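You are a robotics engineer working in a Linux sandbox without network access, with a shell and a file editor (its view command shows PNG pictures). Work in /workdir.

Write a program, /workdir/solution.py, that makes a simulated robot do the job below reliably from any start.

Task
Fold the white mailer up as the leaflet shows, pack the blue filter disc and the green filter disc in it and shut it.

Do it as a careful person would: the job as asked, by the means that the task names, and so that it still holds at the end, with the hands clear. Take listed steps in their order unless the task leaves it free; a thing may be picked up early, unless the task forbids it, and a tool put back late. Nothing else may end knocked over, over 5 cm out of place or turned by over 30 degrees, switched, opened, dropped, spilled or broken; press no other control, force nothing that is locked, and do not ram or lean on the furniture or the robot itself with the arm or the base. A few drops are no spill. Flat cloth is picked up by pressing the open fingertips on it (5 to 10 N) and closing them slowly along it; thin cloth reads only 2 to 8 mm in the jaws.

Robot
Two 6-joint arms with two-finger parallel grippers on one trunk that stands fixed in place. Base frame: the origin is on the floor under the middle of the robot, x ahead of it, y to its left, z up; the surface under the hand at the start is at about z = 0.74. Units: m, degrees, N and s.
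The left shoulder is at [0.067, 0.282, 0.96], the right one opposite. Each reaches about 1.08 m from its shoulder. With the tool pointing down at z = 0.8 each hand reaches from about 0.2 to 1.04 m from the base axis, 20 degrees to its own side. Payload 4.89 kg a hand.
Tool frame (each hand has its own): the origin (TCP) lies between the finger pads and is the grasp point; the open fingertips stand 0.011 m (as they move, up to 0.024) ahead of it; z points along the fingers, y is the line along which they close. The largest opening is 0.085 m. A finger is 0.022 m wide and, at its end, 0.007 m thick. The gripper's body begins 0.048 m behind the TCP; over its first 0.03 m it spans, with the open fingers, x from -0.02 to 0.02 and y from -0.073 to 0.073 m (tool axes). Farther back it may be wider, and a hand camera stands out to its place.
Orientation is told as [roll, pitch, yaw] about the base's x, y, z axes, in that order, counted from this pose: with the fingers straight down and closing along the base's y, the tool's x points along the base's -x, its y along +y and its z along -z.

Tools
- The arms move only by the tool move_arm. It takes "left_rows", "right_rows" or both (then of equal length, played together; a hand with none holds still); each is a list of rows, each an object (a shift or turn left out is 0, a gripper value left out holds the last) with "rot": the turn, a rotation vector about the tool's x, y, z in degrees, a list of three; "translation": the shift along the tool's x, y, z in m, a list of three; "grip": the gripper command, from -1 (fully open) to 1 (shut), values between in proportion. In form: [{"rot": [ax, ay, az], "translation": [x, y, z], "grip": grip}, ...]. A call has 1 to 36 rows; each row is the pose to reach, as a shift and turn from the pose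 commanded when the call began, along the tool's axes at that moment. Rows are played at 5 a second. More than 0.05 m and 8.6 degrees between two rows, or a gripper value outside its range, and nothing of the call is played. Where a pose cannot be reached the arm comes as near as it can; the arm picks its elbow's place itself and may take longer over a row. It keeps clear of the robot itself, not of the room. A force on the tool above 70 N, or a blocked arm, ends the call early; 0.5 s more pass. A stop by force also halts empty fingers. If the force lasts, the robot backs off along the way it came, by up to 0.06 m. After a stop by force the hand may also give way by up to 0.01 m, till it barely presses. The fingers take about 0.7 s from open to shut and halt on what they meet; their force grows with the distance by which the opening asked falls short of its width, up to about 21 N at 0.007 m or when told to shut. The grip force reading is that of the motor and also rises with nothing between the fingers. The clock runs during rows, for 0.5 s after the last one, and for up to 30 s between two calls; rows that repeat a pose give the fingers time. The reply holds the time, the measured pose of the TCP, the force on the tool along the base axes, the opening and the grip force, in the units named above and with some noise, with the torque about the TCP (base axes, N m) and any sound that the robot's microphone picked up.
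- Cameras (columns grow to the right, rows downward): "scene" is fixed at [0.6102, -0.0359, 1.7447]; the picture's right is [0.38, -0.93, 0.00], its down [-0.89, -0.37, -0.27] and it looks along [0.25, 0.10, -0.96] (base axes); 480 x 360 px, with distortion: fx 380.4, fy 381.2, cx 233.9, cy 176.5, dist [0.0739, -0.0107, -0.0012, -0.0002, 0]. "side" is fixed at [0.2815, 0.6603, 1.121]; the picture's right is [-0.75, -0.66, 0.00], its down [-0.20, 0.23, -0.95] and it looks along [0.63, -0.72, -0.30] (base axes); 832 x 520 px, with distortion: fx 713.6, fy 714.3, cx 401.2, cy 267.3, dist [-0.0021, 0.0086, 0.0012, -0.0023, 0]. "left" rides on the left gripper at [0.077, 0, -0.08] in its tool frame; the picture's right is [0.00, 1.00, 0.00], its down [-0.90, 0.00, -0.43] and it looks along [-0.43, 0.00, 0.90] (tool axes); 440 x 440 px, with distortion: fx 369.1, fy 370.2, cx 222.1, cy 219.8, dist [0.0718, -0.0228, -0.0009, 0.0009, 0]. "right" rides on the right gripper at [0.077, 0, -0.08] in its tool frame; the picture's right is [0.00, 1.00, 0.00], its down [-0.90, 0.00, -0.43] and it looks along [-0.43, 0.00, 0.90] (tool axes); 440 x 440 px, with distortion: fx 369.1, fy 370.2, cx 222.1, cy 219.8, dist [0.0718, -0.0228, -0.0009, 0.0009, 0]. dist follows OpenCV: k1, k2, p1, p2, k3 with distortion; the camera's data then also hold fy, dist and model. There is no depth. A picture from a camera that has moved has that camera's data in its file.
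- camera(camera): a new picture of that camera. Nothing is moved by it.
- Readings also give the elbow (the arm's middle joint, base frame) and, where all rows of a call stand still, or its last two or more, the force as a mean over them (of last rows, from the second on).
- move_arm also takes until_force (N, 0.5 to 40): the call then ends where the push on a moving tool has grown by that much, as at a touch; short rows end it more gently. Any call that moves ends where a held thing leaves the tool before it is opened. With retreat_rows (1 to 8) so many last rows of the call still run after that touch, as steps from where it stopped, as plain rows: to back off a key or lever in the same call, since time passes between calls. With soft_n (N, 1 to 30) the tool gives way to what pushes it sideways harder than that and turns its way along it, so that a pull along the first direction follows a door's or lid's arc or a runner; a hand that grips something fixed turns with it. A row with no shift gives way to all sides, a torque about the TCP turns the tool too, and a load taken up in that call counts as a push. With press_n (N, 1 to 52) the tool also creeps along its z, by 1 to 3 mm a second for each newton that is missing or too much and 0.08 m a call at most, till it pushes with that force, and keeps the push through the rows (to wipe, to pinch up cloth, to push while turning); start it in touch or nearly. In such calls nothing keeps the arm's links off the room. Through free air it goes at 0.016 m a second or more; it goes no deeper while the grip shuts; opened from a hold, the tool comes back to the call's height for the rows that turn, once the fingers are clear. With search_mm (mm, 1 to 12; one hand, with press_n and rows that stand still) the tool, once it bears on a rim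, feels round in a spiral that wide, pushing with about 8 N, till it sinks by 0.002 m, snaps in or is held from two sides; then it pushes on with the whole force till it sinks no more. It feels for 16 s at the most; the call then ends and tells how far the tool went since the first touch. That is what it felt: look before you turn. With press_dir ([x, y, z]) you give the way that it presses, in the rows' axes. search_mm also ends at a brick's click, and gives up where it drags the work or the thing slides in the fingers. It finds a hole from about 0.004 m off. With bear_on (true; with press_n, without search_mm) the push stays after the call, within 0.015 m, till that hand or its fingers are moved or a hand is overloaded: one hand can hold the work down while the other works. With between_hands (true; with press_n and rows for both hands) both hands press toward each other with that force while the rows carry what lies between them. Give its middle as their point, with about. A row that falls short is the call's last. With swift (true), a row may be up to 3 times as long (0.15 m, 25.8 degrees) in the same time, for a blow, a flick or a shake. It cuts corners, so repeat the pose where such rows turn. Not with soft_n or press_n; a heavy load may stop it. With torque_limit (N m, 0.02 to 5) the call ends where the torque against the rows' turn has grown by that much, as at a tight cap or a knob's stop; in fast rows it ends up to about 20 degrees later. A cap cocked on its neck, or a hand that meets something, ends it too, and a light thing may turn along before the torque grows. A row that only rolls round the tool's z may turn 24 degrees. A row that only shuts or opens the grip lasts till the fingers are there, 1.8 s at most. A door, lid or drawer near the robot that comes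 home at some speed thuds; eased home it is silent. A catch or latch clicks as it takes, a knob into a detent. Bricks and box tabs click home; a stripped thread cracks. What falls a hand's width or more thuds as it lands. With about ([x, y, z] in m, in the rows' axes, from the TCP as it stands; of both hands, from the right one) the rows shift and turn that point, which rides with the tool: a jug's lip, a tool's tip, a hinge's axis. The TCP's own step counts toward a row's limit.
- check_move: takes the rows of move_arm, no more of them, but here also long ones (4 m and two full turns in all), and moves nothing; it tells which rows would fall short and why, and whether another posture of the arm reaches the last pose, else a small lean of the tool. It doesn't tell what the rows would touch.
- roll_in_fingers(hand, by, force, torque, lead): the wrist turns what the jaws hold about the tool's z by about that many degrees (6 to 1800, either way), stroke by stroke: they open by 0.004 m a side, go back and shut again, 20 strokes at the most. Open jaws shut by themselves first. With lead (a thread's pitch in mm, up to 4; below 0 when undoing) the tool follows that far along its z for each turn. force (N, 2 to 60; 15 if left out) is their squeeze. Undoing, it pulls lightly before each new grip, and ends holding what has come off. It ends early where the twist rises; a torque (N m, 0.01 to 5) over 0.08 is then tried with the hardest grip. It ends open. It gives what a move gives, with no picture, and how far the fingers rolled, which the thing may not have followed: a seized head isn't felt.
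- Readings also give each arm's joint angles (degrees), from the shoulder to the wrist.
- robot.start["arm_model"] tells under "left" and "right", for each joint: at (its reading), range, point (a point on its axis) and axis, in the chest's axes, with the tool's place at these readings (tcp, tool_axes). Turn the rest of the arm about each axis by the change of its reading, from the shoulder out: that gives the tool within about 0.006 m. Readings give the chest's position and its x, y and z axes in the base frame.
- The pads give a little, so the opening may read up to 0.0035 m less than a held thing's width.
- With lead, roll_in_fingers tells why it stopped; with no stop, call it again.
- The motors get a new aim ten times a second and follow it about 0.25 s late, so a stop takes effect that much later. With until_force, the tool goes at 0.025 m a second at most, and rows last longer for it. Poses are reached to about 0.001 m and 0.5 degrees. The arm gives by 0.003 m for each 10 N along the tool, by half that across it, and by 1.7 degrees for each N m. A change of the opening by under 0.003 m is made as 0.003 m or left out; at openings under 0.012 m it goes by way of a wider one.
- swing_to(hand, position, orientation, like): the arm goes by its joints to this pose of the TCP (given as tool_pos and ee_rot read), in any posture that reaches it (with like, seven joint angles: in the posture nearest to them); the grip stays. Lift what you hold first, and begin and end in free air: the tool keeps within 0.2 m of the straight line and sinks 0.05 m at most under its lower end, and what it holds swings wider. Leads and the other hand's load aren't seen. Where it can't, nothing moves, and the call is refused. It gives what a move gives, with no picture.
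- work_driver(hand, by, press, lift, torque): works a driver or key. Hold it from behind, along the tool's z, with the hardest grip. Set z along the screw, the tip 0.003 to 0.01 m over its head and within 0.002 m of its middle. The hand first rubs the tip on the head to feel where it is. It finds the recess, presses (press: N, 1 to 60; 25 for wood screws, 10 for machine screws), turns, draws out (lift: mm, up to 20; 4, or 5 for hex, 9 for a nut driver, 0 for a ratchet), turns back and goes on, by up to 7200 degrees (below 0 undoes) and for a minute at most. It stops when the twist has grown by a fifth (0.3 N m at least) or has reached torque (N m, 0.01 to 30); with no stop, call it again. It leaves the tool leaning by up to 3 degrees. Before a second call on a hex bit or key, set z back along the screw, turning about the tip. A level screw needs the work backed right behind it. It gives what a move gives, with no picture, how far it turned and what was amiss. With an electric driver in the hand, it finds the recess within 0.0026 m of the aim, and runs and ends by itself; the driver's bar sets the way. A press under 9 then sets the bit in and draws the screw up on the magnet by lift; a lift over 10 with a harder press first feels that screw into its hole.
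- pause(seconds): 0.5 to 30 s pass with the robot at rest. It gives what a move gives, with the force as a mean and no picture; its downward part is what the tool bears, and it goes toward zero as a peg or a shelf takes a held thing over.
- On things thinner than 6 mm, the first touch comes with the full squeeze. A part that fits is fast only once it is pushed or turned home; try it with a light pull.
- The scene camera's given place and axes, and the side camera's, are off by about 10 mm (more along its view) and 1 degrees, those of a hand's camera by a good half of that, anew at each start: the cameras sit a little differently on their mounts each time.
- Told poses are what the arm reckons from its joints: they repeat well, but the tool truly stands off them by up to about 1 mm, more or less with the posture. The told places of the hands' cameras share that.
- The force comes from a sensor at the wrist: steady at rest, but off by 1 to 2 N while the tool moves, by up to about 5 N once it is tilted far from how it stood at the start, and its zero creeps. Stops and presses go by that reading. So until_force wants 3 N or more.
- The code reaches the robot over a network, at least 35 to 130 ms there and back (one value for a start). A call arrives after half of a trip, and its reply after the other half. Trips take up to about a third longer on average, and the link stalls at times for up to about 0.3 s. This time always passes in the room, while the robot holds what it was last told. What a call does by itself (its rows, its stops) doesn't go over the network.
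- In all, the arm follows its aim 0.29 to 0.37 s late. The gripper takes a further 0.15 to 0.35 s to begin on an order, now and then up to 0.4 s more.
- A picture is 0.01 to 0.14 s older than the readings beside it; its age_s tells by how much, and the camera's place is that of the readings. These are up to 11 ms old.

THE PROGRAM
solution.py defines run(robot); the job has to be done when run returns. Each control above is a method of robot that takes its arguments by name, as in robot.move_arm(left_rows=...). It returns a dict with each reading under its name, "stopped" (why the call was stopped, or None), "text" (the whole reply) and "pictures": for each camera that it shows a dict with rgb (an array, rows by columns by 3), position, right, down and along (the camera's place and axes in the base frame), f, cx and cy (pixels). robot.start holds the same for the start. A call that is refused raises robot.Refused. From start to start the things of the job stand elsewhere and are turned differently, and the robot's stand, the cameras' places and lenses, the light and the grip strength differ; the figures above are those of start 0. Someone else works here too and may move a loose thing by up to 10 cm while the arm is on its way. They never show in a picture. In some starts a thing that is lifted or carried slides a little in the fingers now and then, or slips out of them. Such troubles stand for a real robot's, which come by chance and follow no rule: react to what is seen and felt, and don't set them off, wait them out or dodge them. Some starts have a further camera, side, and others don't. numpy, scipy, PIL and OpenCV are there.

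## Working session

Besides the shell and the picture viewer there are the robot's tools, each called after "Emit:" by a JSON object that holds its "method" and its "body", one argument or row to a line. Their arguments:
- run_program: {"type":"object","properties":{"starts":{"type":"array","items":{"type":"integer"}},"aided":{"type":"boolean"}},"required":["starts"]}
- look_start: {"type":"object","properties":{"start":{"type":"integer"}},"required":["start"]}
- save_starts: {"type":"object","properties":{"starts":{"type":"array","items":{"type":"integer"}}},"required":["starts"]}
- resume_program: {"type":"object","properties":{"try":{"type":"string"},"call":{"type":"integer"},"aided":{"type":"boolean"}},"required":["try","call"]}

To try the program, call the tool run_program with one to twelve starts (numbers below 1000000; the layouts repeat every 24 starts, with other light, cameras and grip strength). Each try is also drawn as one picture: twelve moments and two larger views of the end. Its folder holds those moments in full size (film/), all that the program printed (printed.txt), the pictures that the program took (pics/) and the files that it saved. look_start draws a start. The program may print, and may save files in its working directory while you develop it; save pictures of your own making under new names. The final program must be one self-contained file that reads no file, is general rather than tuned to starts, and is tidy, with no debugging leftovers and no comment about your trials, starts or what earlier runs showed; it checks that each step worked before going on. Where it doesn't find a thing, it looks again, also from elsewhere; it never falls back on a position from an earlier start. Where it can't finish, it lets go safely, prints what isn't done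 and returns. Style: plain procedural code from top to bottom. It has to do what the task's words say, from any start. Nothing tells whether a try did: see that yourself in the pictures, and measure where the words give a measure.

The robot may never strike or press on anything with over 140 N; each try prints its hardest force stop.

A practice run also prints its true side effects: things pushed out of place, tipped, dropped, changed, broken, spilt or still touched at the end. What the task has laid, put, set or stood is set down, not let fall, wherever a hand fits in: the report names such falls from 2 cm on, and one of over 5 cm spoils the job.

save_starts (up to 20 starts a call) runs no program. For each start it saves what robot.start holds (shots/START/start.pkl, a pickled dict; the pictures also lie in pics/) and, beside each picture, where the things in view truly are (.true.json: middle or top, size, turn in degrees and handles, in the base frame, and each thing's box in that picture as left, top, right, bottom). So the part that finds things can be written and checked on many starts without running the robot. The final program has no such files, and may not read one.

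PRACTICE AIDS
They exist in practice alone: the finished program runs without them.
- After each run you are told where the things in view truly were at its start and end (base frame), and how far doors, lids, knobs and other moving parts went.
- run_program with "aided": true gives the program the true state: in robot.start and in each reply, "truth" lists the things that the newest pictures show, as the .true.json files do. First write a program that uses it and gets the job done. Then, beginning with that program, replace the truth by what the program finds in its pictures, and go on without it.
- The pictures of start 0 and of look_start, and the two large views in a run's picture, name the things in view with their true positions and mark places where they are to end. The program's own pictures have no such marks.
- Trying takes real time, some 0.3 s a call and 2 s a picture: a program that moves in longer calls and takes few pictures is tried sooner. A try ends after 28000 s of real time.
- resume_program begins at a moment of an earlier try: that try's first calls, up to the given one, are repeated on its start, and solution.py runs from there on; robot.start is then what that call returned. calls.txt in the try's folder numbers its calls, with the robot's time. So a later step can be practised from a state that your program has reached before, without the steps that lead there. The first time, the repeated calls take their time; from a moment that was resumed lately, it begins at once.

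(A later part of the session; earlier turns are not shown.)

View /workdir/pics/m0.png

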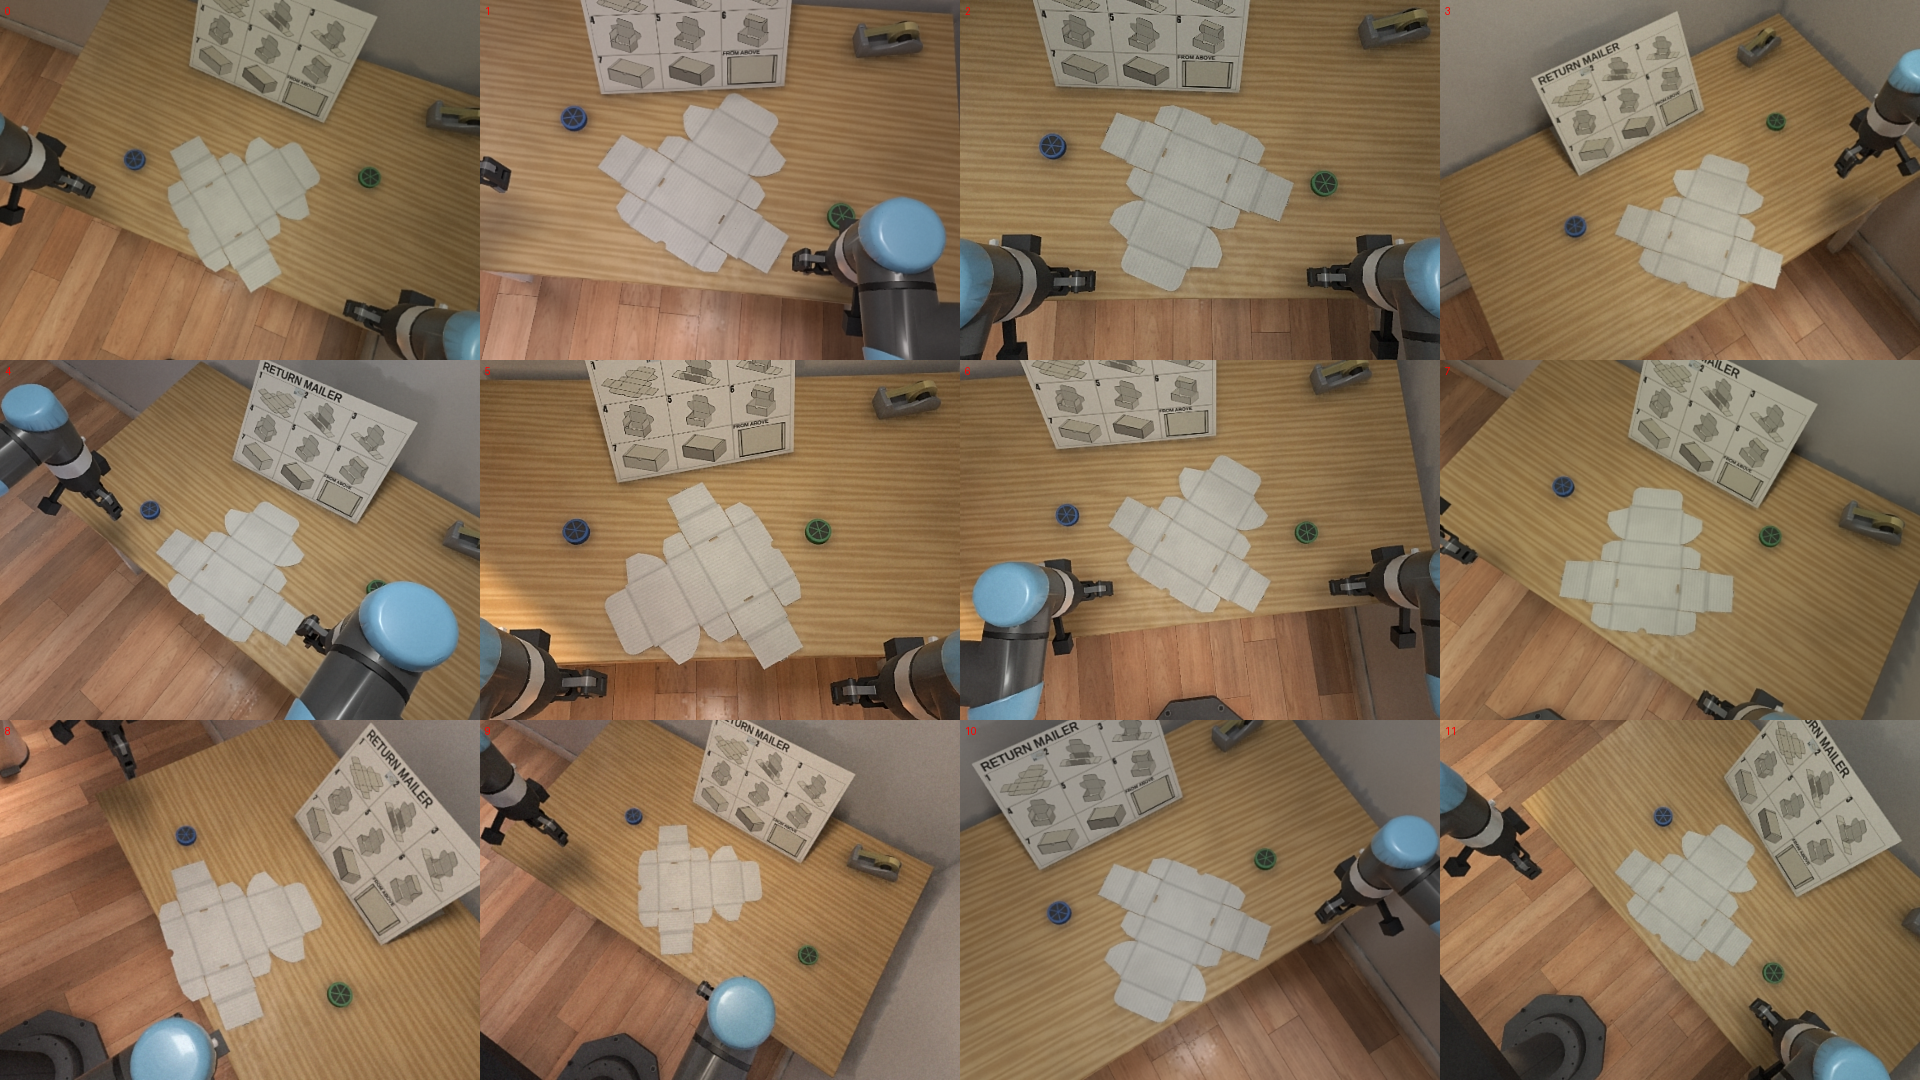

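View /workdir/pics/m1.png

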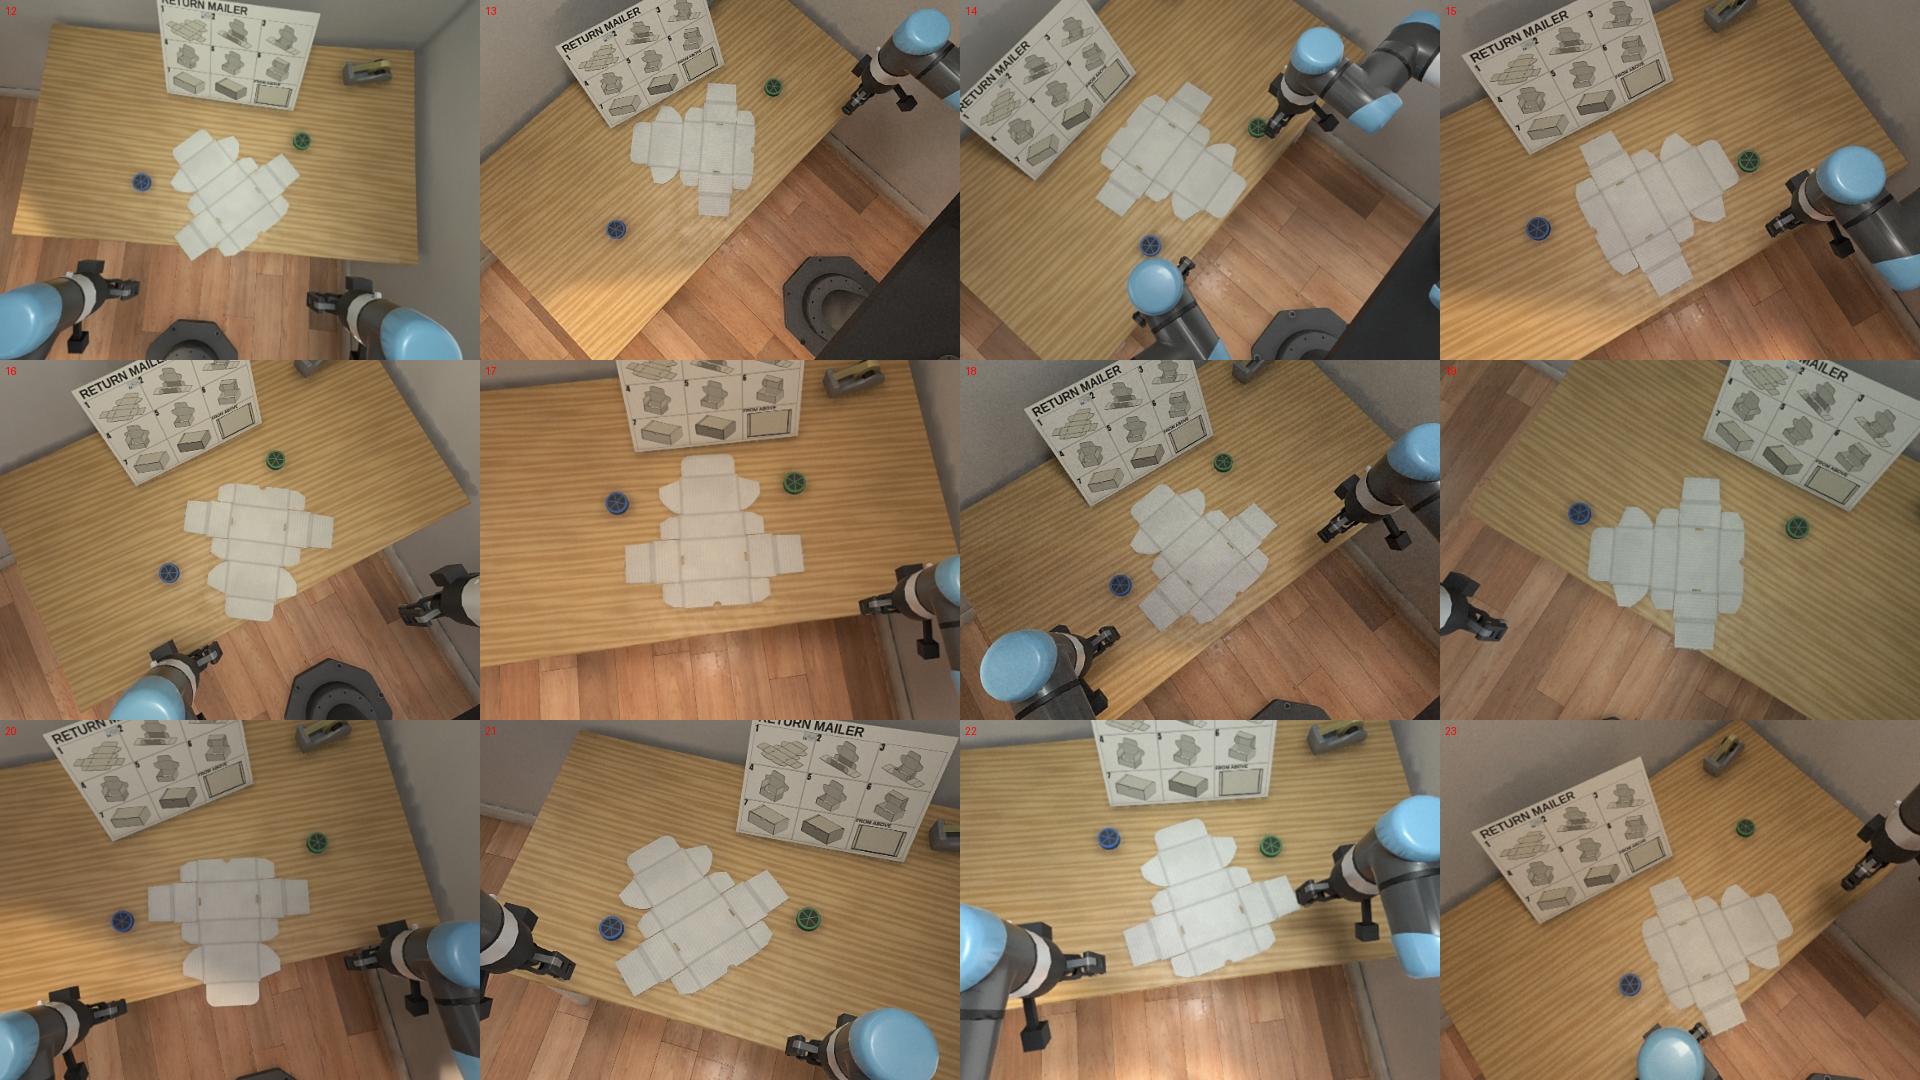

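```bash
cd /workdir; cat > m2.py <<'E'
import json,os,glob,numpy as np,collections
acc=collections.defaultdict(list)
for s in range(24):
    T={}
    for f in glob.glob(f'shots/{s}/pics/*.true.json'):
        for x in json.load(open(f))['things']: T[x['name']]=x
    m=T['white mailer']; c=np.array(m['centre']); 
    a=np.radians(m['yaw'])
    # refine yaw
    l=np.array(T['white mailer left inner wall']['handles'][0]); r=np.array(T['white mailer right inner wall']['handles'][0])
    a=np.arctan2(*(r-l)[1::-1]); c=(l+r)/2
    R=np.array([[np.cos(a),np.sin(a),0],[-np.sin(a),np.cos(a),0],[0,0,1]])
    for n,x in T.items():
        if 'mailer' in n:
            for k in ('centre','pivot','top'):
                if k in x: acc[n,k].append(R@(np.array(x[k])-c))
            if 'handles' in x: acc[n,'h'].append(R@(np.array(x['handles'][0])-c))
            if 'axis' in x: acc[n,'axis'].append(R@np.array(x['axis'])/1000); 
            if 'shut_open' in x: acc[n,'so'].append(np.array(x['shut_open'])/1000)
        if 'disc' not in n and 'mailer' not in n: print(n,x)
for k in sorted(acc): print(k,len(acc[k]),np.round(np.mean(acc[k],0)*1000,1),np.round(np.std(acc[k],0)*1000,1))
E
python3 m2.py; python3 - <<'E'
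import json,pickle
for s in range(24):
    d=pickle.load(open(f'/workdir/shots/{s}/start.pkl','rb'))
    print(s,d['left_tool_pos'],d['right_tool_pos'],d['left_ee_rot'],d['chest position'],list(d['pictures']),d['pictures']['scene']['position'],d['pictures']['side']['position'],d['pictures']['left']['f'],d['pictures']['left']['rgb'].shape)
E
```

```text
0 [0.652, 0.3162, 1.037] [0.6337, -0.294, 1.0534] [-0.1, 0.0, 0.0] [0.0001, -0.0001, 0.96] ['scene', 'right', 'left', 'side'] [ 0.6102 -0.0359  1.7447] [0.2815 0.6603 1.121 ] 369.1 (440, 440, 3)
1 [0.6699, 0.329, 1.0334] [0.5946, -0.2375, 0.9786] [0.0, 0.0, 0.0] [-0.0001, -0.0, 0.9599] ['scene', 'right', 'left', 'side'] [ 0.4731 -0.0485  1.7369] [0.2323 1.076  1.1346] 369.1 (440, 440, 3)
2 [0.612, 0.1671, 1.078] [0.6146, -0.2689, 1.0156] [0.0, 0.0, 0.0] [-0.0, 0.0001, 0.9601] ['scene', 'right', 'left', 'side'] [ 0.6135 -0.0313  1.7248] [0.2142 0.9665 1.1952] 369.1 (440, 440, 3)
3 [0.3798, 0.6328, 1.0688] [0.66, -0.2319, 1.0476] [0.0, 0.0, 0.0] [0.0, 0.0, 0.9599] ['scene', 'right', 'left', 'side'] [0.4381 0.3618 1.9183] [0.1032 0.9721 1.1001] 369.1 (440, 440, 3)
4 [0.6451, 0.2825, 0.9854] [0.6646, -0.2839, 1.0739] [0.0, -0.1, 0.0] [0.0001, 0.0001, 0.9601] ['scene', 'right', 'left', 'side'] [ 0.5164 -0.2064  1.691 ] [0.3541 0.7163 1.0473] 369.1 (440, 440, 3)
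5 [0.5419, 0.1427, 1.0662] [0.5266, -0.2782, 1.0431] [-0.1, -0.1, 0.1] [0.0001, -0.0, 0.9602] ['scene', 'right', 'left', 'side'] [ 0.4924 -0.06    1.6774] [0.4368 0.6566 1.1588] 369.1 (440, 440, 3)
6 [0.6686, 0.1688, 0.9948] [0.6272, -0.3492, 1.043] [0.0, 0.0, 0.0] [-0.0002, 0.0001, 0.96] ['scene', 'right', 'left', 'side'] [ 0.6339 -0.0411  1.7426] [0.4147 0.6902 1.07  ] 369.1 (440, 440, 3)
7 [0.57, 0.1901, 1.0481] [0.5846, -0.3794, 1.024] [-0.1, -0.1, -0.1] [-0.0001, 0.0002, 0.9601] ['scene', 'right', 'left', 'side'] [ 0.5923 -0.2429  1.7028] [0.4867 1.0724 1.1489] 369.1 (440, 440, 3)
8 [0.6983, 0.3049, 1.0392] [0.5714, -0.2743, 0.9826] [0.0, 0.0, 0.0] [-0.0, 0.0, 0.96] ['scene', 'right', 'left', 'side'] [ 0.6167 -0.303   1.6593] [ 0.1767 -0.5467  1.0532] 369.1 (440, 440, 3)
9 [0.6634, 0.3196, 1.0331] [0.5621, -0.2448, 1.042] [0.1, 0.0, 0.0] [0.0, -0.0, 0.9601] ['scene', 'right', 'left', 'side'] [ 0.5452 -0.2188  1.7334] [0.2199 0.6129 1.1374] 369.1 (440, 440, 3)
10 [0.3951, 0.6157, 1.0083] [0.5662, -0.2303, 0.9967] [-0.1, 0.1, 0.0] [0.0001, 0.0002, 0.9601] ['scene', 'right', 'left', 'side'] [0.4654 0.1868 1.8854] [0.2888 1.0521 1.0775] 369.1 (440, 440, 3)
11 [0.5609, 0.2737, 1.0397] [0.7043, -0.3148, 1.0272] [0.0, 0.0, 0.0] [-0.0, 0.0001, 0.96] ['scene', 'right', 'left', 'side'] [ 0.64   -0.0892  1.7319] [ 0.1568 -0.5037  1.0617] 369.1 (440, 440, 3)
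12 [0.5507, 0.1014, 1.0284] [0.5589, -0.3734, 1.0472] [0.0, 0.1, 0.0] [0.0, 0.0, 0.9598] ['scene', 'right', 'left', 'side'] [ 0.6844 -0.1534  1.7301] [0.4428 0.6012 1.1497] 369.1 (440, 440, 3)
13 [0.3858, 0.6149, 1.0139] [0.5764, -0.298, 1.0316] [0.0, 0.0, 0.0] [-0.0, -0.0002, 0.96] ['scene', 'right', 'left', 'side'] [0.5811 0.2052 1.927 ] [0.8023 1.1011 1.258 ] 369.1 (440, 440, 3)
14 [0.5434, 0.1367, 1.0728] [0.5911, -0.3089, 1.0501] [0.0, 0.0, 0.0] [0.0001, 0.0, 0.9599] ['scene', 'right', 'left', 'side'] [0.4778 0.1256 2.0466] [0.2167 0.4941 1.1227] 369.1 (440, 440, 3)
15 [0.3985, 0.6061, 0.985] [0.5868, -0.2498, 1.0376] [0.0, 0.0, 0.0] [-0.0001, -0.0002, 0.96] ['scene', 'right', 'left', 'side'] [0.5554 0.0443 1.9155] [0.3634 0.9963 1.3094] 369.1 (440, 440, 3)
16 [0.6387, 0.2961, 1.0539] [0.5389, -0.1516, 1.0697] [0.0, 0.0, 0.0] [0.0, -0.0001, 0.96] ['scene', 'right', 'left', 'side'] [0.7104 0.1522 1.7299] [0.6958 0.8599 1.1029] 369.1 (440, 440, 3)
17 [0.3887, 0.6242, 0.9722] [0.5648, -0.2818, 0.9899] [0.0, -0.1, 0.0] [-0.0001, -0.0, 0.96] ['scene', 'right', 'left', 'side'] [0.5031 0.0599 1.8837] [0.0626 1.3199 1.1759] 369.1 (440, 440, 3)
18 [0.6969, 0.2307, 0.9771] [0.6063, -0.3254, 0.9967] [0.0, -0.1, -0.1] [-0.0001, -0.0001, 0.96] ['scene', 'right', 'left', 'side'] [0.5938 0.0588 1.701 ] [0.6231 0.7111 1.1324] 369.1 (440, 440, 3)
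19 [0.4941, 0.3699, 1.0412] [0.5391, -0.1532, 1.0637] [0.0, 0.0, 0.0] [-0.0, -0.0, 0.9601] ['scene', 'right', 'left', 'side'] [0.6347 0.0749 1.7549] [0.6425 0.9351 1.2091] 369.1 (440, 440, 3)
20 [0.6817, 0.2681, 0.9855] [0.6633, -0.279, 0.9952] [0.0, 0.0, 0.0] [-0.0, 0.0001, 0.96] ['scene', 'right', 'left', 'side'] [ 0.7209 -0.0198  1.7006] [0.4038 0.9676 1.2245] 369.1 (440, 440, 3)
21 [0.5561, 0.3464, 1.0734] [0.5474, -0.1232, 0.9934] [0.0, 0.0, 0.0] [0.0002, -0.0, 0.9599] ['scene', 'right', 'left', 'side'] [0.4658 0.0274 1.7407] [0.4192 0.868  1.1536] 369.1 (440, 440, 3)
22 [0.5913, 0.1702, 1.0715] [0.6727, -0.2917, 0.9885] [0.0, 0.0, 0.0] [0.0, 0.0, 0.9599] ['scene', 'right', 'left', 'side'] [ 0.5216 -0.0257  1.6847] [0.5153 0.6547 1.192 ] 369.1 (440, 440, 3)
23 [0.6422, 0.2897, 0.9873] [0.6624, -0.2085, 1.061] [0.0, 0.0, 0.0] [-0.0, 0.0, 0.9601] ['scene', 'right', 'left', 'side'] [0.6505 0.2632 1.7241] [0.6683 0.8314 1.1076] 369.1 (440, 440, 3)Traceback (most recent call last):
  File "/workdir/m2.py", line 10, in <module>
    l=np.array(T['white mailer left inner wall']['handles'][0]); r=np.array(T['white mailer right inner wall']['handles'][0])
                                                                            ~^^^^^^^^^^^^^^^^^^^^^^^^^^^^^^^^^
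KeyError: 'white mailer right inner wall'
```

```bash
cd /workdir; cat > m2.py <<'E'
import json,os,glob,numpy as np,collections
acc=collections.defaultdict(list)
for s in range(24):
    T={}
    for f in glob.glob(f'shots/{s}/pics/*.true.json'):
        for x in json.load(open(f))['things']: T[x['name']]=x
    m=T['white mailer']; c=np.array(m['centre']); 
    a=np.radians(m['yaw'])
    print(s,len(T))
    R=np.array([[np.cos(a),np.sin(a),0],[-np.sin(a),np.cos(a),0],[0,0,1]])
    for n,x in T.items():
        if 'mailer' in n:
            for k in ('centre','pivot','top'):
                if k in x: acc[n,k].append(R@(np.array(x[k])-c))
            if 'handles' in x: acc[n,'h'].append(R@(np.array(x['handles'][0])-c))
            if 'axis' in x: acc[n,'axis'].append(R@np.array(x['axis'])/1000); 
            if 'shut_open' in x: acc[n,'so'].append(np.array(x['shut_open'])/1000)
        if 'disc' not in n and 'mailer' not in n: print(n,x)
for k in sorted(acc): print(k,len(acc[k]),np.round(np.mean(acc[k],0)*1000,1),np.round(np.std(acc[k],0)*1000,1))
E
python3 m2.py
```

```text
0 16
1 16
2 15
3 13
4 16
5 15
6 16
7 15
8 16
9 16
10 12
11 15
12 15
13 8
14 14
15 13
16 14
17 10
18 16
19 12
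20 16
21 12
22 16
23 16
('white mailer', 'centre') 24 [0. 0. 0.] [0. 0. 0.]
('white mailer back wall', 'axis') 14 [1. 0. 0.] [0. 0. 0.]
('white mailer back wall', 'centre') 14 [-0.2 83.2  0. ] [0.5 0.3 0. ]
('white mailer back wall', 'pivot') 14 [-0.1 51.5  0. ] [0.5 0.4 0. ]
('white mailer back wall', 'so') 14 [90.  0.] [0. 0.]
('white mailer front wall', 'axis') 17 [-1. -0.  0.] [0. 0. 0.]
('white mailer front wall', 'centre') 17 [  0.1 -82.6   0. ] [0.7 0.4 0. ]
('white mailer front wall', 'pivot') 17 [  0.  -51.6   0. ] [0.5 0.4 0. ]
('white mailer front wall', 'so') 17 [90.  0.] [0. 0.]
('white mailer inside', 'top') 24 [0.1 4.1 2. ] [0.5 0.3 0. ]
('white mailer left back ear', 'axis') 15 [0. 1. 0.] [0. 0. 0.]
('white mailer left back ear', 'centre') 15 [-102.7   81.4    0. ] [0.5 0.6 0. ]
('white mailer left back ear', 'h') 15 [-119.4   77.6    0. ] [0.7 0.6 0. ]
('white mailer left back ear', 'pivot') 15 [-79.8  83.6   0. ] [0.7 0.6 0. ]
('white mailer left back ear', 'so') 15 [90.  0.] [0. 0.]
('white mailer left front ear', 'axis') 18 [-0.  1.  0.] [0. 0. 0.]
('white mailer left front ear', 'centre') 18 [-102.3  -81.6    0. ] [0.7 0.4 0. ]
('white mailer left front ear', 'h') 18 [-119.3  -77.9    0. ] [0.7 0.6 0. ]
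('white mailer left front ear', 'pivot') 18 [-79.7 -83.9   0. ] [0.7 0.5 0. ]
('white mailer left front ear', 'so') 18 [90.  0.] [0. 0.]
('white mailer left inner wall', 'axis') 19 [0. 1. 0.] [0. 0. 0.]
('white mailer left inner wall', 'centre') 19 [-183.8   -0.2    0. ] [0.5 1.1 0. ]
('white mailer left inner wall', 'h') 19 [-2.072e+02 -1.000e-01  0.000e+00] [0.4 1.1 0. ]
('white mailer left inner wall', 'pivot') 19 [-1.53e+02 -1.00e-01  0.00e+00] [0.4 0.9 0. ]
('white mailer left inner wall', 'so') 19 [90.  0.] [0. 0.]
('white mailer left lid wing', 'axis') 14 [-0.  1.  0.] [0. 0. 0.]
('white mailer left lid wing', 'centre') 14 [-95.2 164.2   0. ] [1.  0.7 0. ]
('white mailer left lid wing', 'h') 14 [-118.2  173.7    0. ] [0.9 0.8 0. ]
('white mailer left lid wing', 'pivot') 14 [-71.9 162.7   0. ] [1.  0.3 0. ]
('white mailer left lid wing', 'so') 14 [90.  0.] [0. 0.]
('white mailer left outer wall', 'axis') 19 [0. 1. 0.] [0. 0. 0.]
('white mailer left outer wall', 'centre') 19 [-1.15e+02 -1.00e-01  0.00e+00] [0.3 0.7 0. ]
('white mailer left outer wall', 'pivot') 19 [-83.3  -0.1   0. ] [0.4 0.5 0. ]
('white mailer left outer wall', 'so') 19 [90.  0.] [0. 0.]
('white mailer left wall top', 'axis') 19 [0. 1. 0.] [0. 0. 0.]
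('white mailer left wall top', 'centre') 19 [-149.9   -0.2    0. ] [0.4 0.8 0. ]
('white mailer left wall top', 'pivot') 19 [-1.463e+02 -1.000e-01  0.000e+00] [0.4 0.9 0. ]
('white mailer left wall top', 'so') 19 [90.  0.] [0. 0.]
('white mailer lid', 'axis') 9 [1. 0. 0.] [0. 0. 0.]
('white mailer lid', 'centre') 9 [ -0.2 164.6   0. ] [1.  0.3 0. ]
('white mailer lid', 'pivot') 9 [-1.000e-01  1.145e+02  0.000e+00] [0.8 0.3 0. ]
('white mailer lid', 'so') 9 [90.  0.] [0. 0.]
('white mailer right back ear', 'axis') 16 [ 0. -1.  0.] [0. 0. 0.]
('white mailer right back ear', 'centre') 16 [102.3  81.7   0. ] [0.7 0.7 0. ]
('white mailer right back ear', 'h') 16 [119.2  77.8   0. ] [0.6 0.9 0. ]
('white mailer right back ear', 'pivot') 16 [79.8 83.9  0. ] [0.6 0.5 0. ]
('white mailer right back ear', 'so') 16 [90.  0.] [0. 0.]
('white mailer right front ear', 'axis') 16 [ 0. -1.  0.] [0. 0. 0.]
('white mailer right front ear', 'centre') 16 [102.6 -81.5   0. ] [0.7 0.7 0. ]
('white mailer right front ear', 'h') 16 [119.4 -77.7   0. ] [0.6 0.9 0. ]
('white mailer right front ear', 'pivot') 16 [ 80.1 -83.6   0. ] [0.5 0.6 0. ]
('white mailer right front ear', 'so') 16 [90.  0.] [0. 0.]
('white mailer right inner wall', 'axis') 15 [ 0. -1.  0.] [0. 0. 0.]
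('white mailer right inner wall', 'centre') 15 [1.837e+02 1.000e-01 0.000e+00] [0.4 1.2 0. ]
('white mailer right inner wall', 'h') 15 [2.071e+02 2.000e-01 0.000e+00] [0.3 1.2 0. ]
('white mailer right inner wall', 'pivot') 15 [1.53e+02 1.00e-01 0.00e+00] [0.4 0.9 0. ]
('white mailer right inner wall', 'so') 15 [90.  0.] [0. 0.]
('white mailer right lid wing', 'axis') 14 [ 0. -1.  0.] [0. 0. 0.]
('white mailer right lid wing', 'centre') 14 [ 94.8 164.4   0. ] [1.  0.7 0. ]
('white mailer right lid wing', 'h') 14 [117.8 174.2   0. ] [1.  0.8 0. ]
('white mailer right lid wing', 'pivot') 14 [ 71.9 162.8   0. ] [0.9 0.6 0. ]
('white mailer right lid wing', 'so') 14 [90.  0.] [0. 0.]
('white mailer right outer wall', 'axis') 17 [ 0. -1.  0.] [0. 0. 0.]
('white mailer right outer wall', 'centre') 17 [1.149e+02 1.000e-01 0.000e+00] [0.5 0.8 0. ]
('white mailer right outer wall', 'pivot') 17 [83.2  0.1  0. ] [0.3 0.6 0. ]
('white mailer right outer wall', 'so') 17 [90.  0.] [0. 0.]
('white mailer right wall top', 'axis') 16 [ 0. -1.  0.] [0. 0. 0.]
('white mailer right wall top', 'centre') 16 [1.497e+02 1.000e-01 0.000e+00] [0.5 0.8 0. ]
('white mailer right wall top', 'pivot') 16 [1.463e+02 1.000e-01 0.000e+00] [0.5 0.6 0. ]
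('white mailer right wall top', 'so') 16 [90.  0.] [0. 0.]
('white mailer tuck flap', 'axis') 9 [1. 0. 0.] [0. 0. 0.]
('white mailer tuck flap', 'centre') 9 [ -0.4 242.1   0. ] [1.4 0.2 0. ]
('white mailer tuck flap', 'h') 9 [ -0.4 262.2   0. ] [1.5 0.3 0. ]
('white mailer tuck flap', 'pivot') 9 [ -0.5 214.1   0. ] [1.3 0.4 0. ]
('white mailer tuck flap', 'so') 9 [90.  0.] [0. 0.]
```

```bash
mkdir -p /workdir/dev; cd /workdir/dev; cat > lib0.py <<'E'
import numpy as np, cv2, pickle, json
from scipy.spatial.transform import Rotation as Rot, Slerp
R0 = np.diag([-1.0, 1.0, -1.0])
S = {}
def rpy(r,p,y): return Rot.from_euler('xyz',[r,p,y],degrees=True).as_matrix()@R0
def to_rpy(R): return Rot.from_matrix(R@R0.T).as_euler('xyz',degrees=True)
def begin(robot):
    S['robot']=robot; S['last']=robot.start; S['cmd']={}; S['grip']={}
    for h in ('left','right'):
        S['cmd'][h]=measured(h)
def measured(h):
    r=S['last']; return np.array(r[h+'_tool_pos'],float), rpy(*r[h+'_ee_rot'])
def go(h,p,R,step=0.04,turn=8,**kw):
    p=np.array(p,float)
    while True:
        p0,Ra=S['cmd'][h]
        rv=Rot.from_matrix(Ra.T@R).as_rotvec(degrees=True); d=Ra.T@(p-p0)
        n=max(1,int(np.ceil(max(np.linalg.norm(d)/step,np.linalg.norm(rv)/turn))))
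        m=min(n,36)
        rows=[{'rot':list(rv*i/n),'translation':list(d*i/n)} for i in range(1,m+1)]
        r=S['robot'].move_arm(**{h+'_rows':rows},**kw); S['last']=r
        if r['stopped']:
            print('STOP',r['stopped']); S['cmd'][h]=measured(h); return r
        S['cmd'][h]=(p0+Ra@d*m/n,Ra@Rot.from_rotvec(rv*m/n,degrees=True).as_matrix())
        if m==n: return r
E
cat > e1.py <<'E'
def run(robot):
    begin(robot)
    print(robot.start.get('truth'))
    # leaflet
    r=go('left',[0.95,0.1,1.03],rpy(0,-25,0)); print(r['text']); print(list(r['pictures']), list(r))
    robot.camera(camera='left')
    for y in (0.17,0.05,-0.07):
      for x,z in ((1.03,0.98),(1.0,0.88)):
        r=go('left',[x,y,z],rpy(0,-35,0)); print(r['left_tool_pos'],r['left_ee_rot'])
        robot.camera(camera='left')
    r=go('left',[0.8,0.05,1.0],rpy(0,0,0))
    for p in ([0.8,0.05,1.0],[0.8,0.05,0.85],[0.9,0.17,0.85],[0.9,-0.08,0.85],[0.72,0.1,0.85],[0.72,-0.05,0.85]):
        r=go('left',p,rpy(0,20,0));
        robot.camera(camera='left')
E
cat lib0.py e1.py > ../solution.py
```

```text
(no output)
```

Emit:
{"method": "run_program", "body": {
  "starts": [0],
  "aided": true
}}

```text
start 0: the program ran to its end; ended at 24 s after 27 calls; force stops 0; side effects: none; picture: runs/003_start0/film.png
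truly, at the start (base frame, m): white mailer middle [0.761, 0.049, 0.741], turned -128.0 degrees; blue filter disc middle [0.798, 0.322, 0.749], turned -18.0 degrees; white mailer inside top [0.764, 0.046, 0.743], turned -128.0 degrees; green filter disc middle [0.983, -0.28, 0.749], turned -164.0 degrees; white mailer left front ear middle [0.759, 0.18, 0.741], turned to -0.0 degrees (shut 90.0, open 0.0); white mailer front wall middle [0.695, 0.099, 0.741], turned to 0.0 degrees (shut 90.0, open 0.0); white mailer right inner wall middle [0.648, -0.096, 0.741], turned to -0.0 degrees (shut 90.0, open 0.0); white mailer right wall top middle [0.669, -0.07, 0.741], turned to -0.0 degrees (shut 90.0, open 0.0); white mailer left wall top middle [0.853, 0.167, 0.741], turned to -0.0 degrees (shut 90.0, open 0.0); white mailer left outer wall middle [0.831, 0.14, 0.741], turned to -0.0 degrees (shut 90.0, open 0.0); white mailer left inner wall middle [0.873, 0.194, 0.741], turned to -0.0 degrees (shut 90.0, open 0.0); white mailer right back ear middle [0.763, -0.082, 0.741], turned to 0.0 degrees (shut 90.0, open 0.0); white mailer right outer wall middle [0.69, -0.042, 0.741], turned to -0.0 degrees (shut 90.0, open 0.0); white mailer right lid wing middle [0.833, -0.127, 0.741], turned to 0.0 degrees (shut 90.0, open 0.0); white mailer right front ear middle [0.634, 0.018, 0.741], turned to -0.0 degrees (shut 90.0, open 0.0); white mailer left back ear middle [0.888, 0.08, 0.741], turned to 0.0 degrees (shut 90.0, open 0.0)
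truly, at the end (base frame, m): white mailer middle [0.761, 0.049, 0.741], turned -128.0 degrees; blue filter disc middle [0.798, 0.322, 0.749], turned -18.0 degrees; white mailer inside top [0.764, 0.046, 0.743], turned -128.0 degrees; green filter disc middle [0.983, -0.28, 0.749], turned -164.0 degrees; white mailer left front ear middle [0.759, 0.18, 0.741], turned to -0.0 degrees (shut 90.0, open 0.0); white mailer front wall middle [0.695, 0.099, 0.741], turned to 0.0 degrees (shut 90.0, open 0.0); white mailer left outer wall middle [0.831, 0.14, 0.741], turned to -0.0 degrees (shut 90.0, open 0.0); white mailer left wall top middle [0.853, 0.167, 0.741], turned to -0.0 degrees (shut 90.0, open 0.0); white mailer left inner wall middle [0.873, 0.194, 0.741], turned to -0.0 degrees (shut 90.0, open 0.0); white mailer right front ear middle [0.634, 0.018, 0.741], turned to -0.0 degrees (shut 90.0, open 0.0); white mailer left back ear middle [0.888, 0.08, 0.741], turned to 0.0 degrees (shut 90.0, open 0.0); white mailer back wall middle [0.827, -0.002, 0.741], turned to -0.0 degrees (shut 90.0, open 0.0); white mailer right outer wall middle [0.69, -0.042, 0.741], turned to -0.0 degrees (shut 90.0, open 0.0); white mailer right wall top middle [0.669, -0.07, 0.741], turned to -0.0 degrees (shut 90.0, open 0.0); white mailer left lid wing middle [0.949, 0.023, 0.741], turned to 0.0 degrees (shut 90.0, open 0.0); white mailer right back ear middle [0.763, -0.082, 0.741], turned to 0.0 degrees (shut 90.0, open 0.0)
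truly, parts that move: white mailer left front ear turns from 90 (shut) to 0 (open) degrees: -0 at the start, -0 to -0 on the way, -0 at the end; white mailer front wall turns from 90 (shut) to 0 (open) degrees: 0 at the start, 0 to 0 on the way, 0 at the end; white mailer right inner wall turns from 90 (shut) to 0 (open) degrees: -0 at the start, -0 to -0 on the way, -0 at the end; white mailer right wall top turns from 90 (shut) to 0 (open) degrees: -0 at the start, -0 to -0 on the way, -0 at the end; white mailer left wall top turns from 90 (shut) to 0 (open) degrees: -0 at the start, -0 to -0 on the way, -0 at the end; white mailer left outer wall turns from 90 (shut) to 0 (open) degrees: -0 at the start, -0 to -0 on the way, -0 at the end; white mailer left inner wall turns from 90 (shut) to 0 (open) degrees: -0 at the start, -0 to -0 on the way, -0 at the end; white mailer right back ear turns from 90 (shut) to 0 (open) degrees: 0 at the start, 0 to 0 on the way, 0 at the end
les': [[0.749, -0.093, 0.741]], 'moves': 'turns', 'axis': [-0.79, 0.61, 0.0], 'pivot': [0.778, -0.066, 0.741], 'now': 0.0, 'shut_open': [90.0, 0.0]}, {'name': 'white mailer right outer wall', 'centre': [0.69, -0.042, 0.741], 'moves': 'turns', 'axis': [-0.79, 0.61, 0.0], 'pivot': [0.71, -0.017, 0.741], 'now': -0.0, 'shut_open': [90.0, 0.0]}, {'name': 'white mailer right lid wing', 'centre': [0.833, -0.127, 0.741], 'handles': [[0.826, -0.151, 0.741]], 'moves': 'turns', 'axis': [-0.79, 0.61, 0.0], 'pivot': [0.845, -0.108, 0.741], 'now': 0.0, 'shut_open': [90.0, 0.0]}, {'name': 'white mailer right front ear', 'centre': [0.634, 0.018, 0.741], 'handles': [[0.626, 0.002, 0.741]], 'moves': 'turns', 'axis': [-0.79, 0.61, 0.0], 'pivot': [0.646, 0.037, 0.741], 'now': -0.0, 'shut_open': [90.0, 0.0]}, {'name':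 'white mailer left back ear', 'centre': [0.888, 0.08, 0.741], 'handles': [[0.895, 0.096, 0.741]], 'moves': 'turns', 'axis': [0.79, -0.61, 0.0], 'pivot': [0.876, 0.061, 0.741], 'now': 0.0, 'shut_open': [90.0, 0.0]}]
time: 3.0
left_tool_pos: [0.9503, 0.1, 1.0301]
left_ee_rot: [-0.1, -24.8, -0.2]
left_wrist_force: [2.0, -0.2, -1.1]
left_wrist_torque: [0.02, 0.17, -0.02]
left_gripper_width: 0.0852
left_grasp_force: 0.1
left_joint angles: [13.0, 57.3, 0.0, 29.9, 111.4, 95.2, 11.7]
left_elbow: [0.407, 0.3332, 1.189]
right_tool_pos: [0.6336, -0.2941, 1.0534]
right_ee_rot: [0.0, 0.0, 0.0]
right_wrist_force: [0.0, -0.1, 0.0]
right_wrist_torque: [0.01, -0.01, 0.0]
right_gripper_width: 0.0852
right_grasp_force: 0.1
right_joint angles: [-0.8, 12.0, 0.0, 89.9, 101.8, 90.0, -0.8]
right_elbow: [0.1479, -0.4139, 1.3761]
left joints allow a turn about the tool's z of: [180.0, -160.0]
chest position: [0.0001, -0.0001, 0.96]
chest axes: [[1.0, -0.0001, 0.0], [0.0001, 1.0, 0.0], [0.0, 0.0, 1.0]]
[] ['stopped', 'text', 'time', 'left_tool_pos', 'left_ee_rot', 'left_wrist_force', 'left_wrist_torque', 'left_gripper_width', 'left_grasp_force', 'left_joint angles', 'left_elbow', 'right_tool_pos', 'right_ee_rot', 'right_wrist_force', 'right_wrist_torque', 'right_gripper_width', 'right_grasp_force', 'right_joint angles', 'right_elbow', "left joints allow a turn about the tool's z of", 'chest position', 'chest axes', 'truth', 'pictures']
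[1.0301, 0.1698, 0.9798] [0.0, -34.8, 0.0]
[0.9999, 0.1701, 0.8805] [0.0, -35.1, 0.0]
[1.0239, 0.0699, 0.9635] [0.0, -34.9, 0.0]
[0.9943, 0.0689, 0.8643] [0.0, -35.1, 0.0]
[1.0066, 0.0126, 0.9105] [0.0, -34.9, 0.0]
[0.9779, 0.013, 0.8119] [-0.1, -35.2, 0.0]
```

```bash
cd /workdir; ls runs/003_start0 runs/003_start0/*/; cat runs/003_start0/calls.txt; cat > dev/mont.py <<'E'
import sys,glob
from PIL import Image, ImageDraw
out=sys.argv[1]; cols=int(sys.argv[2]); sc=float(sys.argv[3]); fs=sys.argv[4:]
ims=[Image.open(f).convert('RGB') for f in fs]
w=int(max(i.width for i in ims)*sc); h=int(max(i.height for i in ims)*sc)
M=Image.new('RGB',(w*cols,h*((len(ims)+cols-1)//cols)))
for k,(f,i) in enumerate(zip(fs,ims)):
    i=i.resize((int(i.width*sc),int(i.height*sc)),Image.LANCZOS); ImageDraw.Draw(i).text((4,4),f.split('/')[-1],fill=(255,0,0))
    M.paste(i,(w*(k%cols),h*(k//cols)))
M.save(out)
E
python3 dev/mont.py pics/a.png 4 1 runs/003_start0/pics/*left.png
```

```text
runs/003_start0:
calls.txt
film
film.png
pics
printed.txt
solution.py

runs/003_start0/film/:
00_0s.png
01_0s.png
02_6s.png
03_6s.png
04_12s.png
05_12s.png
06_17s.png
07_17s.png
08_22s.png
09_22s.png
10_24s.png
11_24s.png

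runs/003_start0/pics/:
000_left.json
000_left.png
000_right.json
000_right.png
000_scene.json
000_scene.png
000_side.json
000_side.png
002_left.json
002_left.png
004_left.json
004_left.png
007_left.json
007_left.png
009_left.json
009_left.png
011_left.json
011_left.png
013_left.json
013_left.png
016_left.json
016_left.png
019_left.json
019_left.png
022_left.json
022_left.png
024_left.json
024_left.png
026_left.json
026_left.png
029_left.json
029_left.png
031_left.json
031_left.png
1 3.0 s move_arm
2 3.1 s camera
3 4.4 s move_arm
4 4.5 s camera
5 5.9 s move_arm
6 6.0 s camera
7 7.5 s move_arm
8 7.6 s camera
9 9.0 s move_arm
10 9.1 s camera
11 10.2 s move_arm
12 10.3 s camera
13 11.7 s move_arm
14 11.8 s camera
15 13.9 s move_arm
16 15.3 s move_arm
17 15.4 s camera
18 16.9 s move_arm
19 17.0 s camera
20 18.6 s move_arm
21 18.6 s camera
22 19.6 s move_arm
23 19.7 s camera
24 22.0 s move_arm
25 22.1 s camera
26 23.8 s move_arm
27 23.9 s camera
```

View /workdir/pics/a.png

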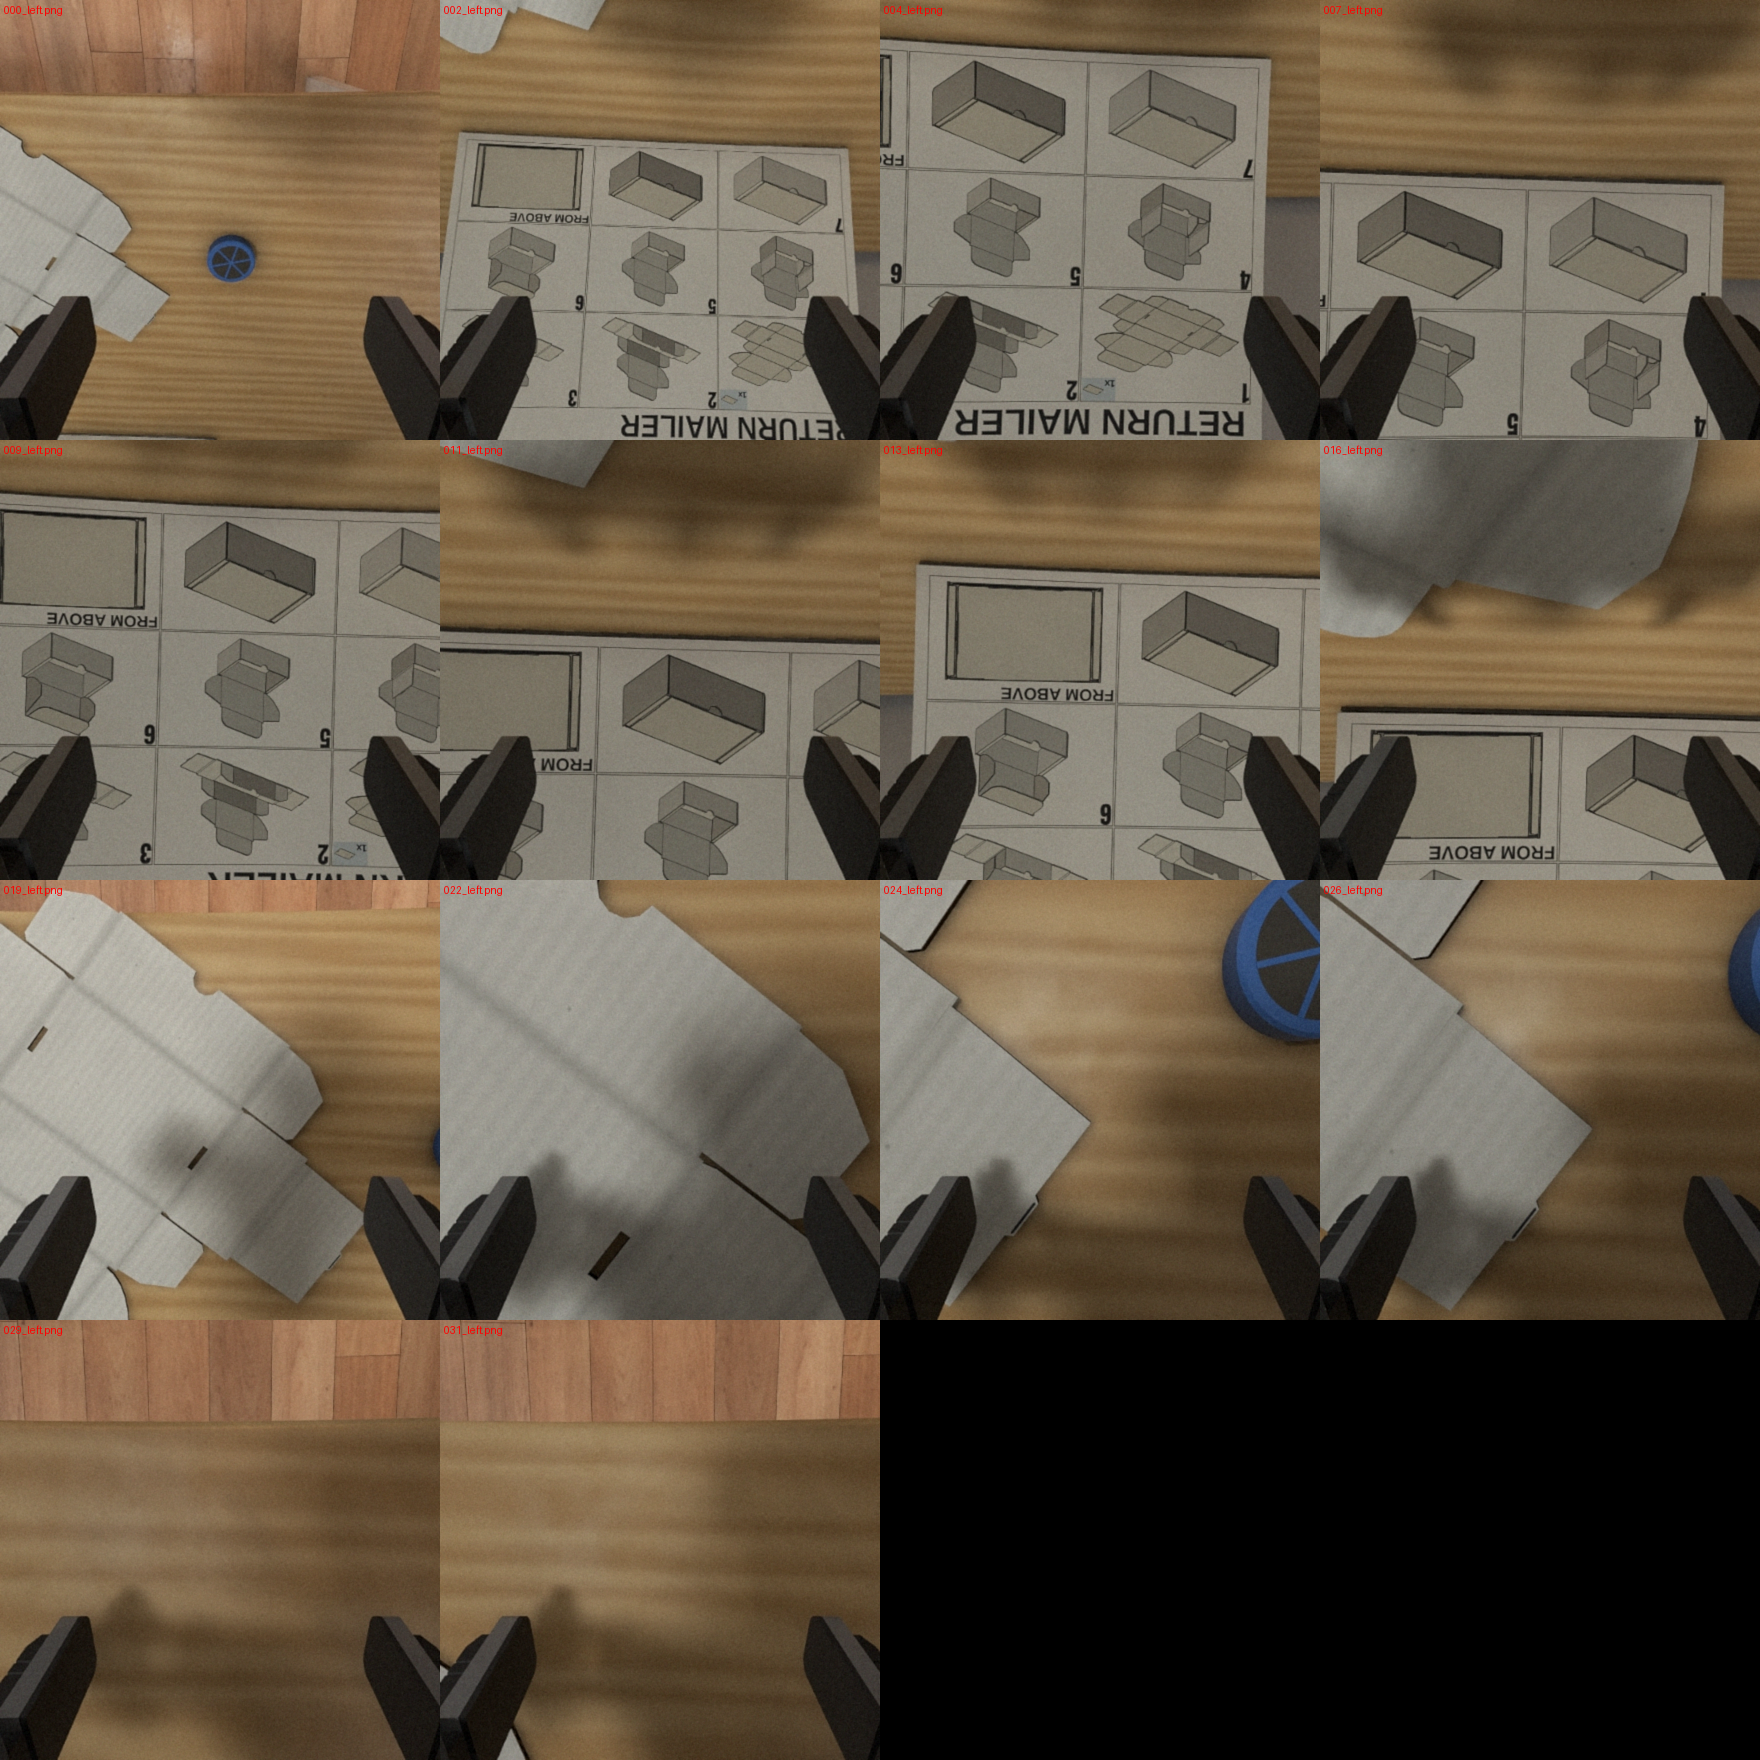

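```bash
cd /workdir; python3 - <<'E'
from PIL import Image
P='runs/003_start0/pics/'
a=Image.open(P+'004_left.png').rotate(180).resize((1100,1100),Image.LANCZOS)
b=Image.open(P+'002_left.png').rotate(180).crop((0,0,440,320)).resize((1100,800),Image.LANCZOS)
M=Image.new('RGB',(2200,1100)); M.paste(a,(0,0)); M.paste(b,(1100,0)); M.save('pics/a.png')
c=[Image.open(P+n).rotate(180).crop(box).resize((600,600),Image.LANCZOS) for n,box in (('009_left.png',(130,0,290,160)),('007_left.png',(70,0,230,160)),('013_left.png',(230,40,390,200)),('013_left.png',(40,40,200,200)))]
d=Image.open('shots/17/pics/000_side.png')
M=Image.new('RGB',(2400,600))
for i,x in enumerate(c): M.paste(x,(600*i,0))
M.save('pics/b.png')
E
```

```text
(no output)
```

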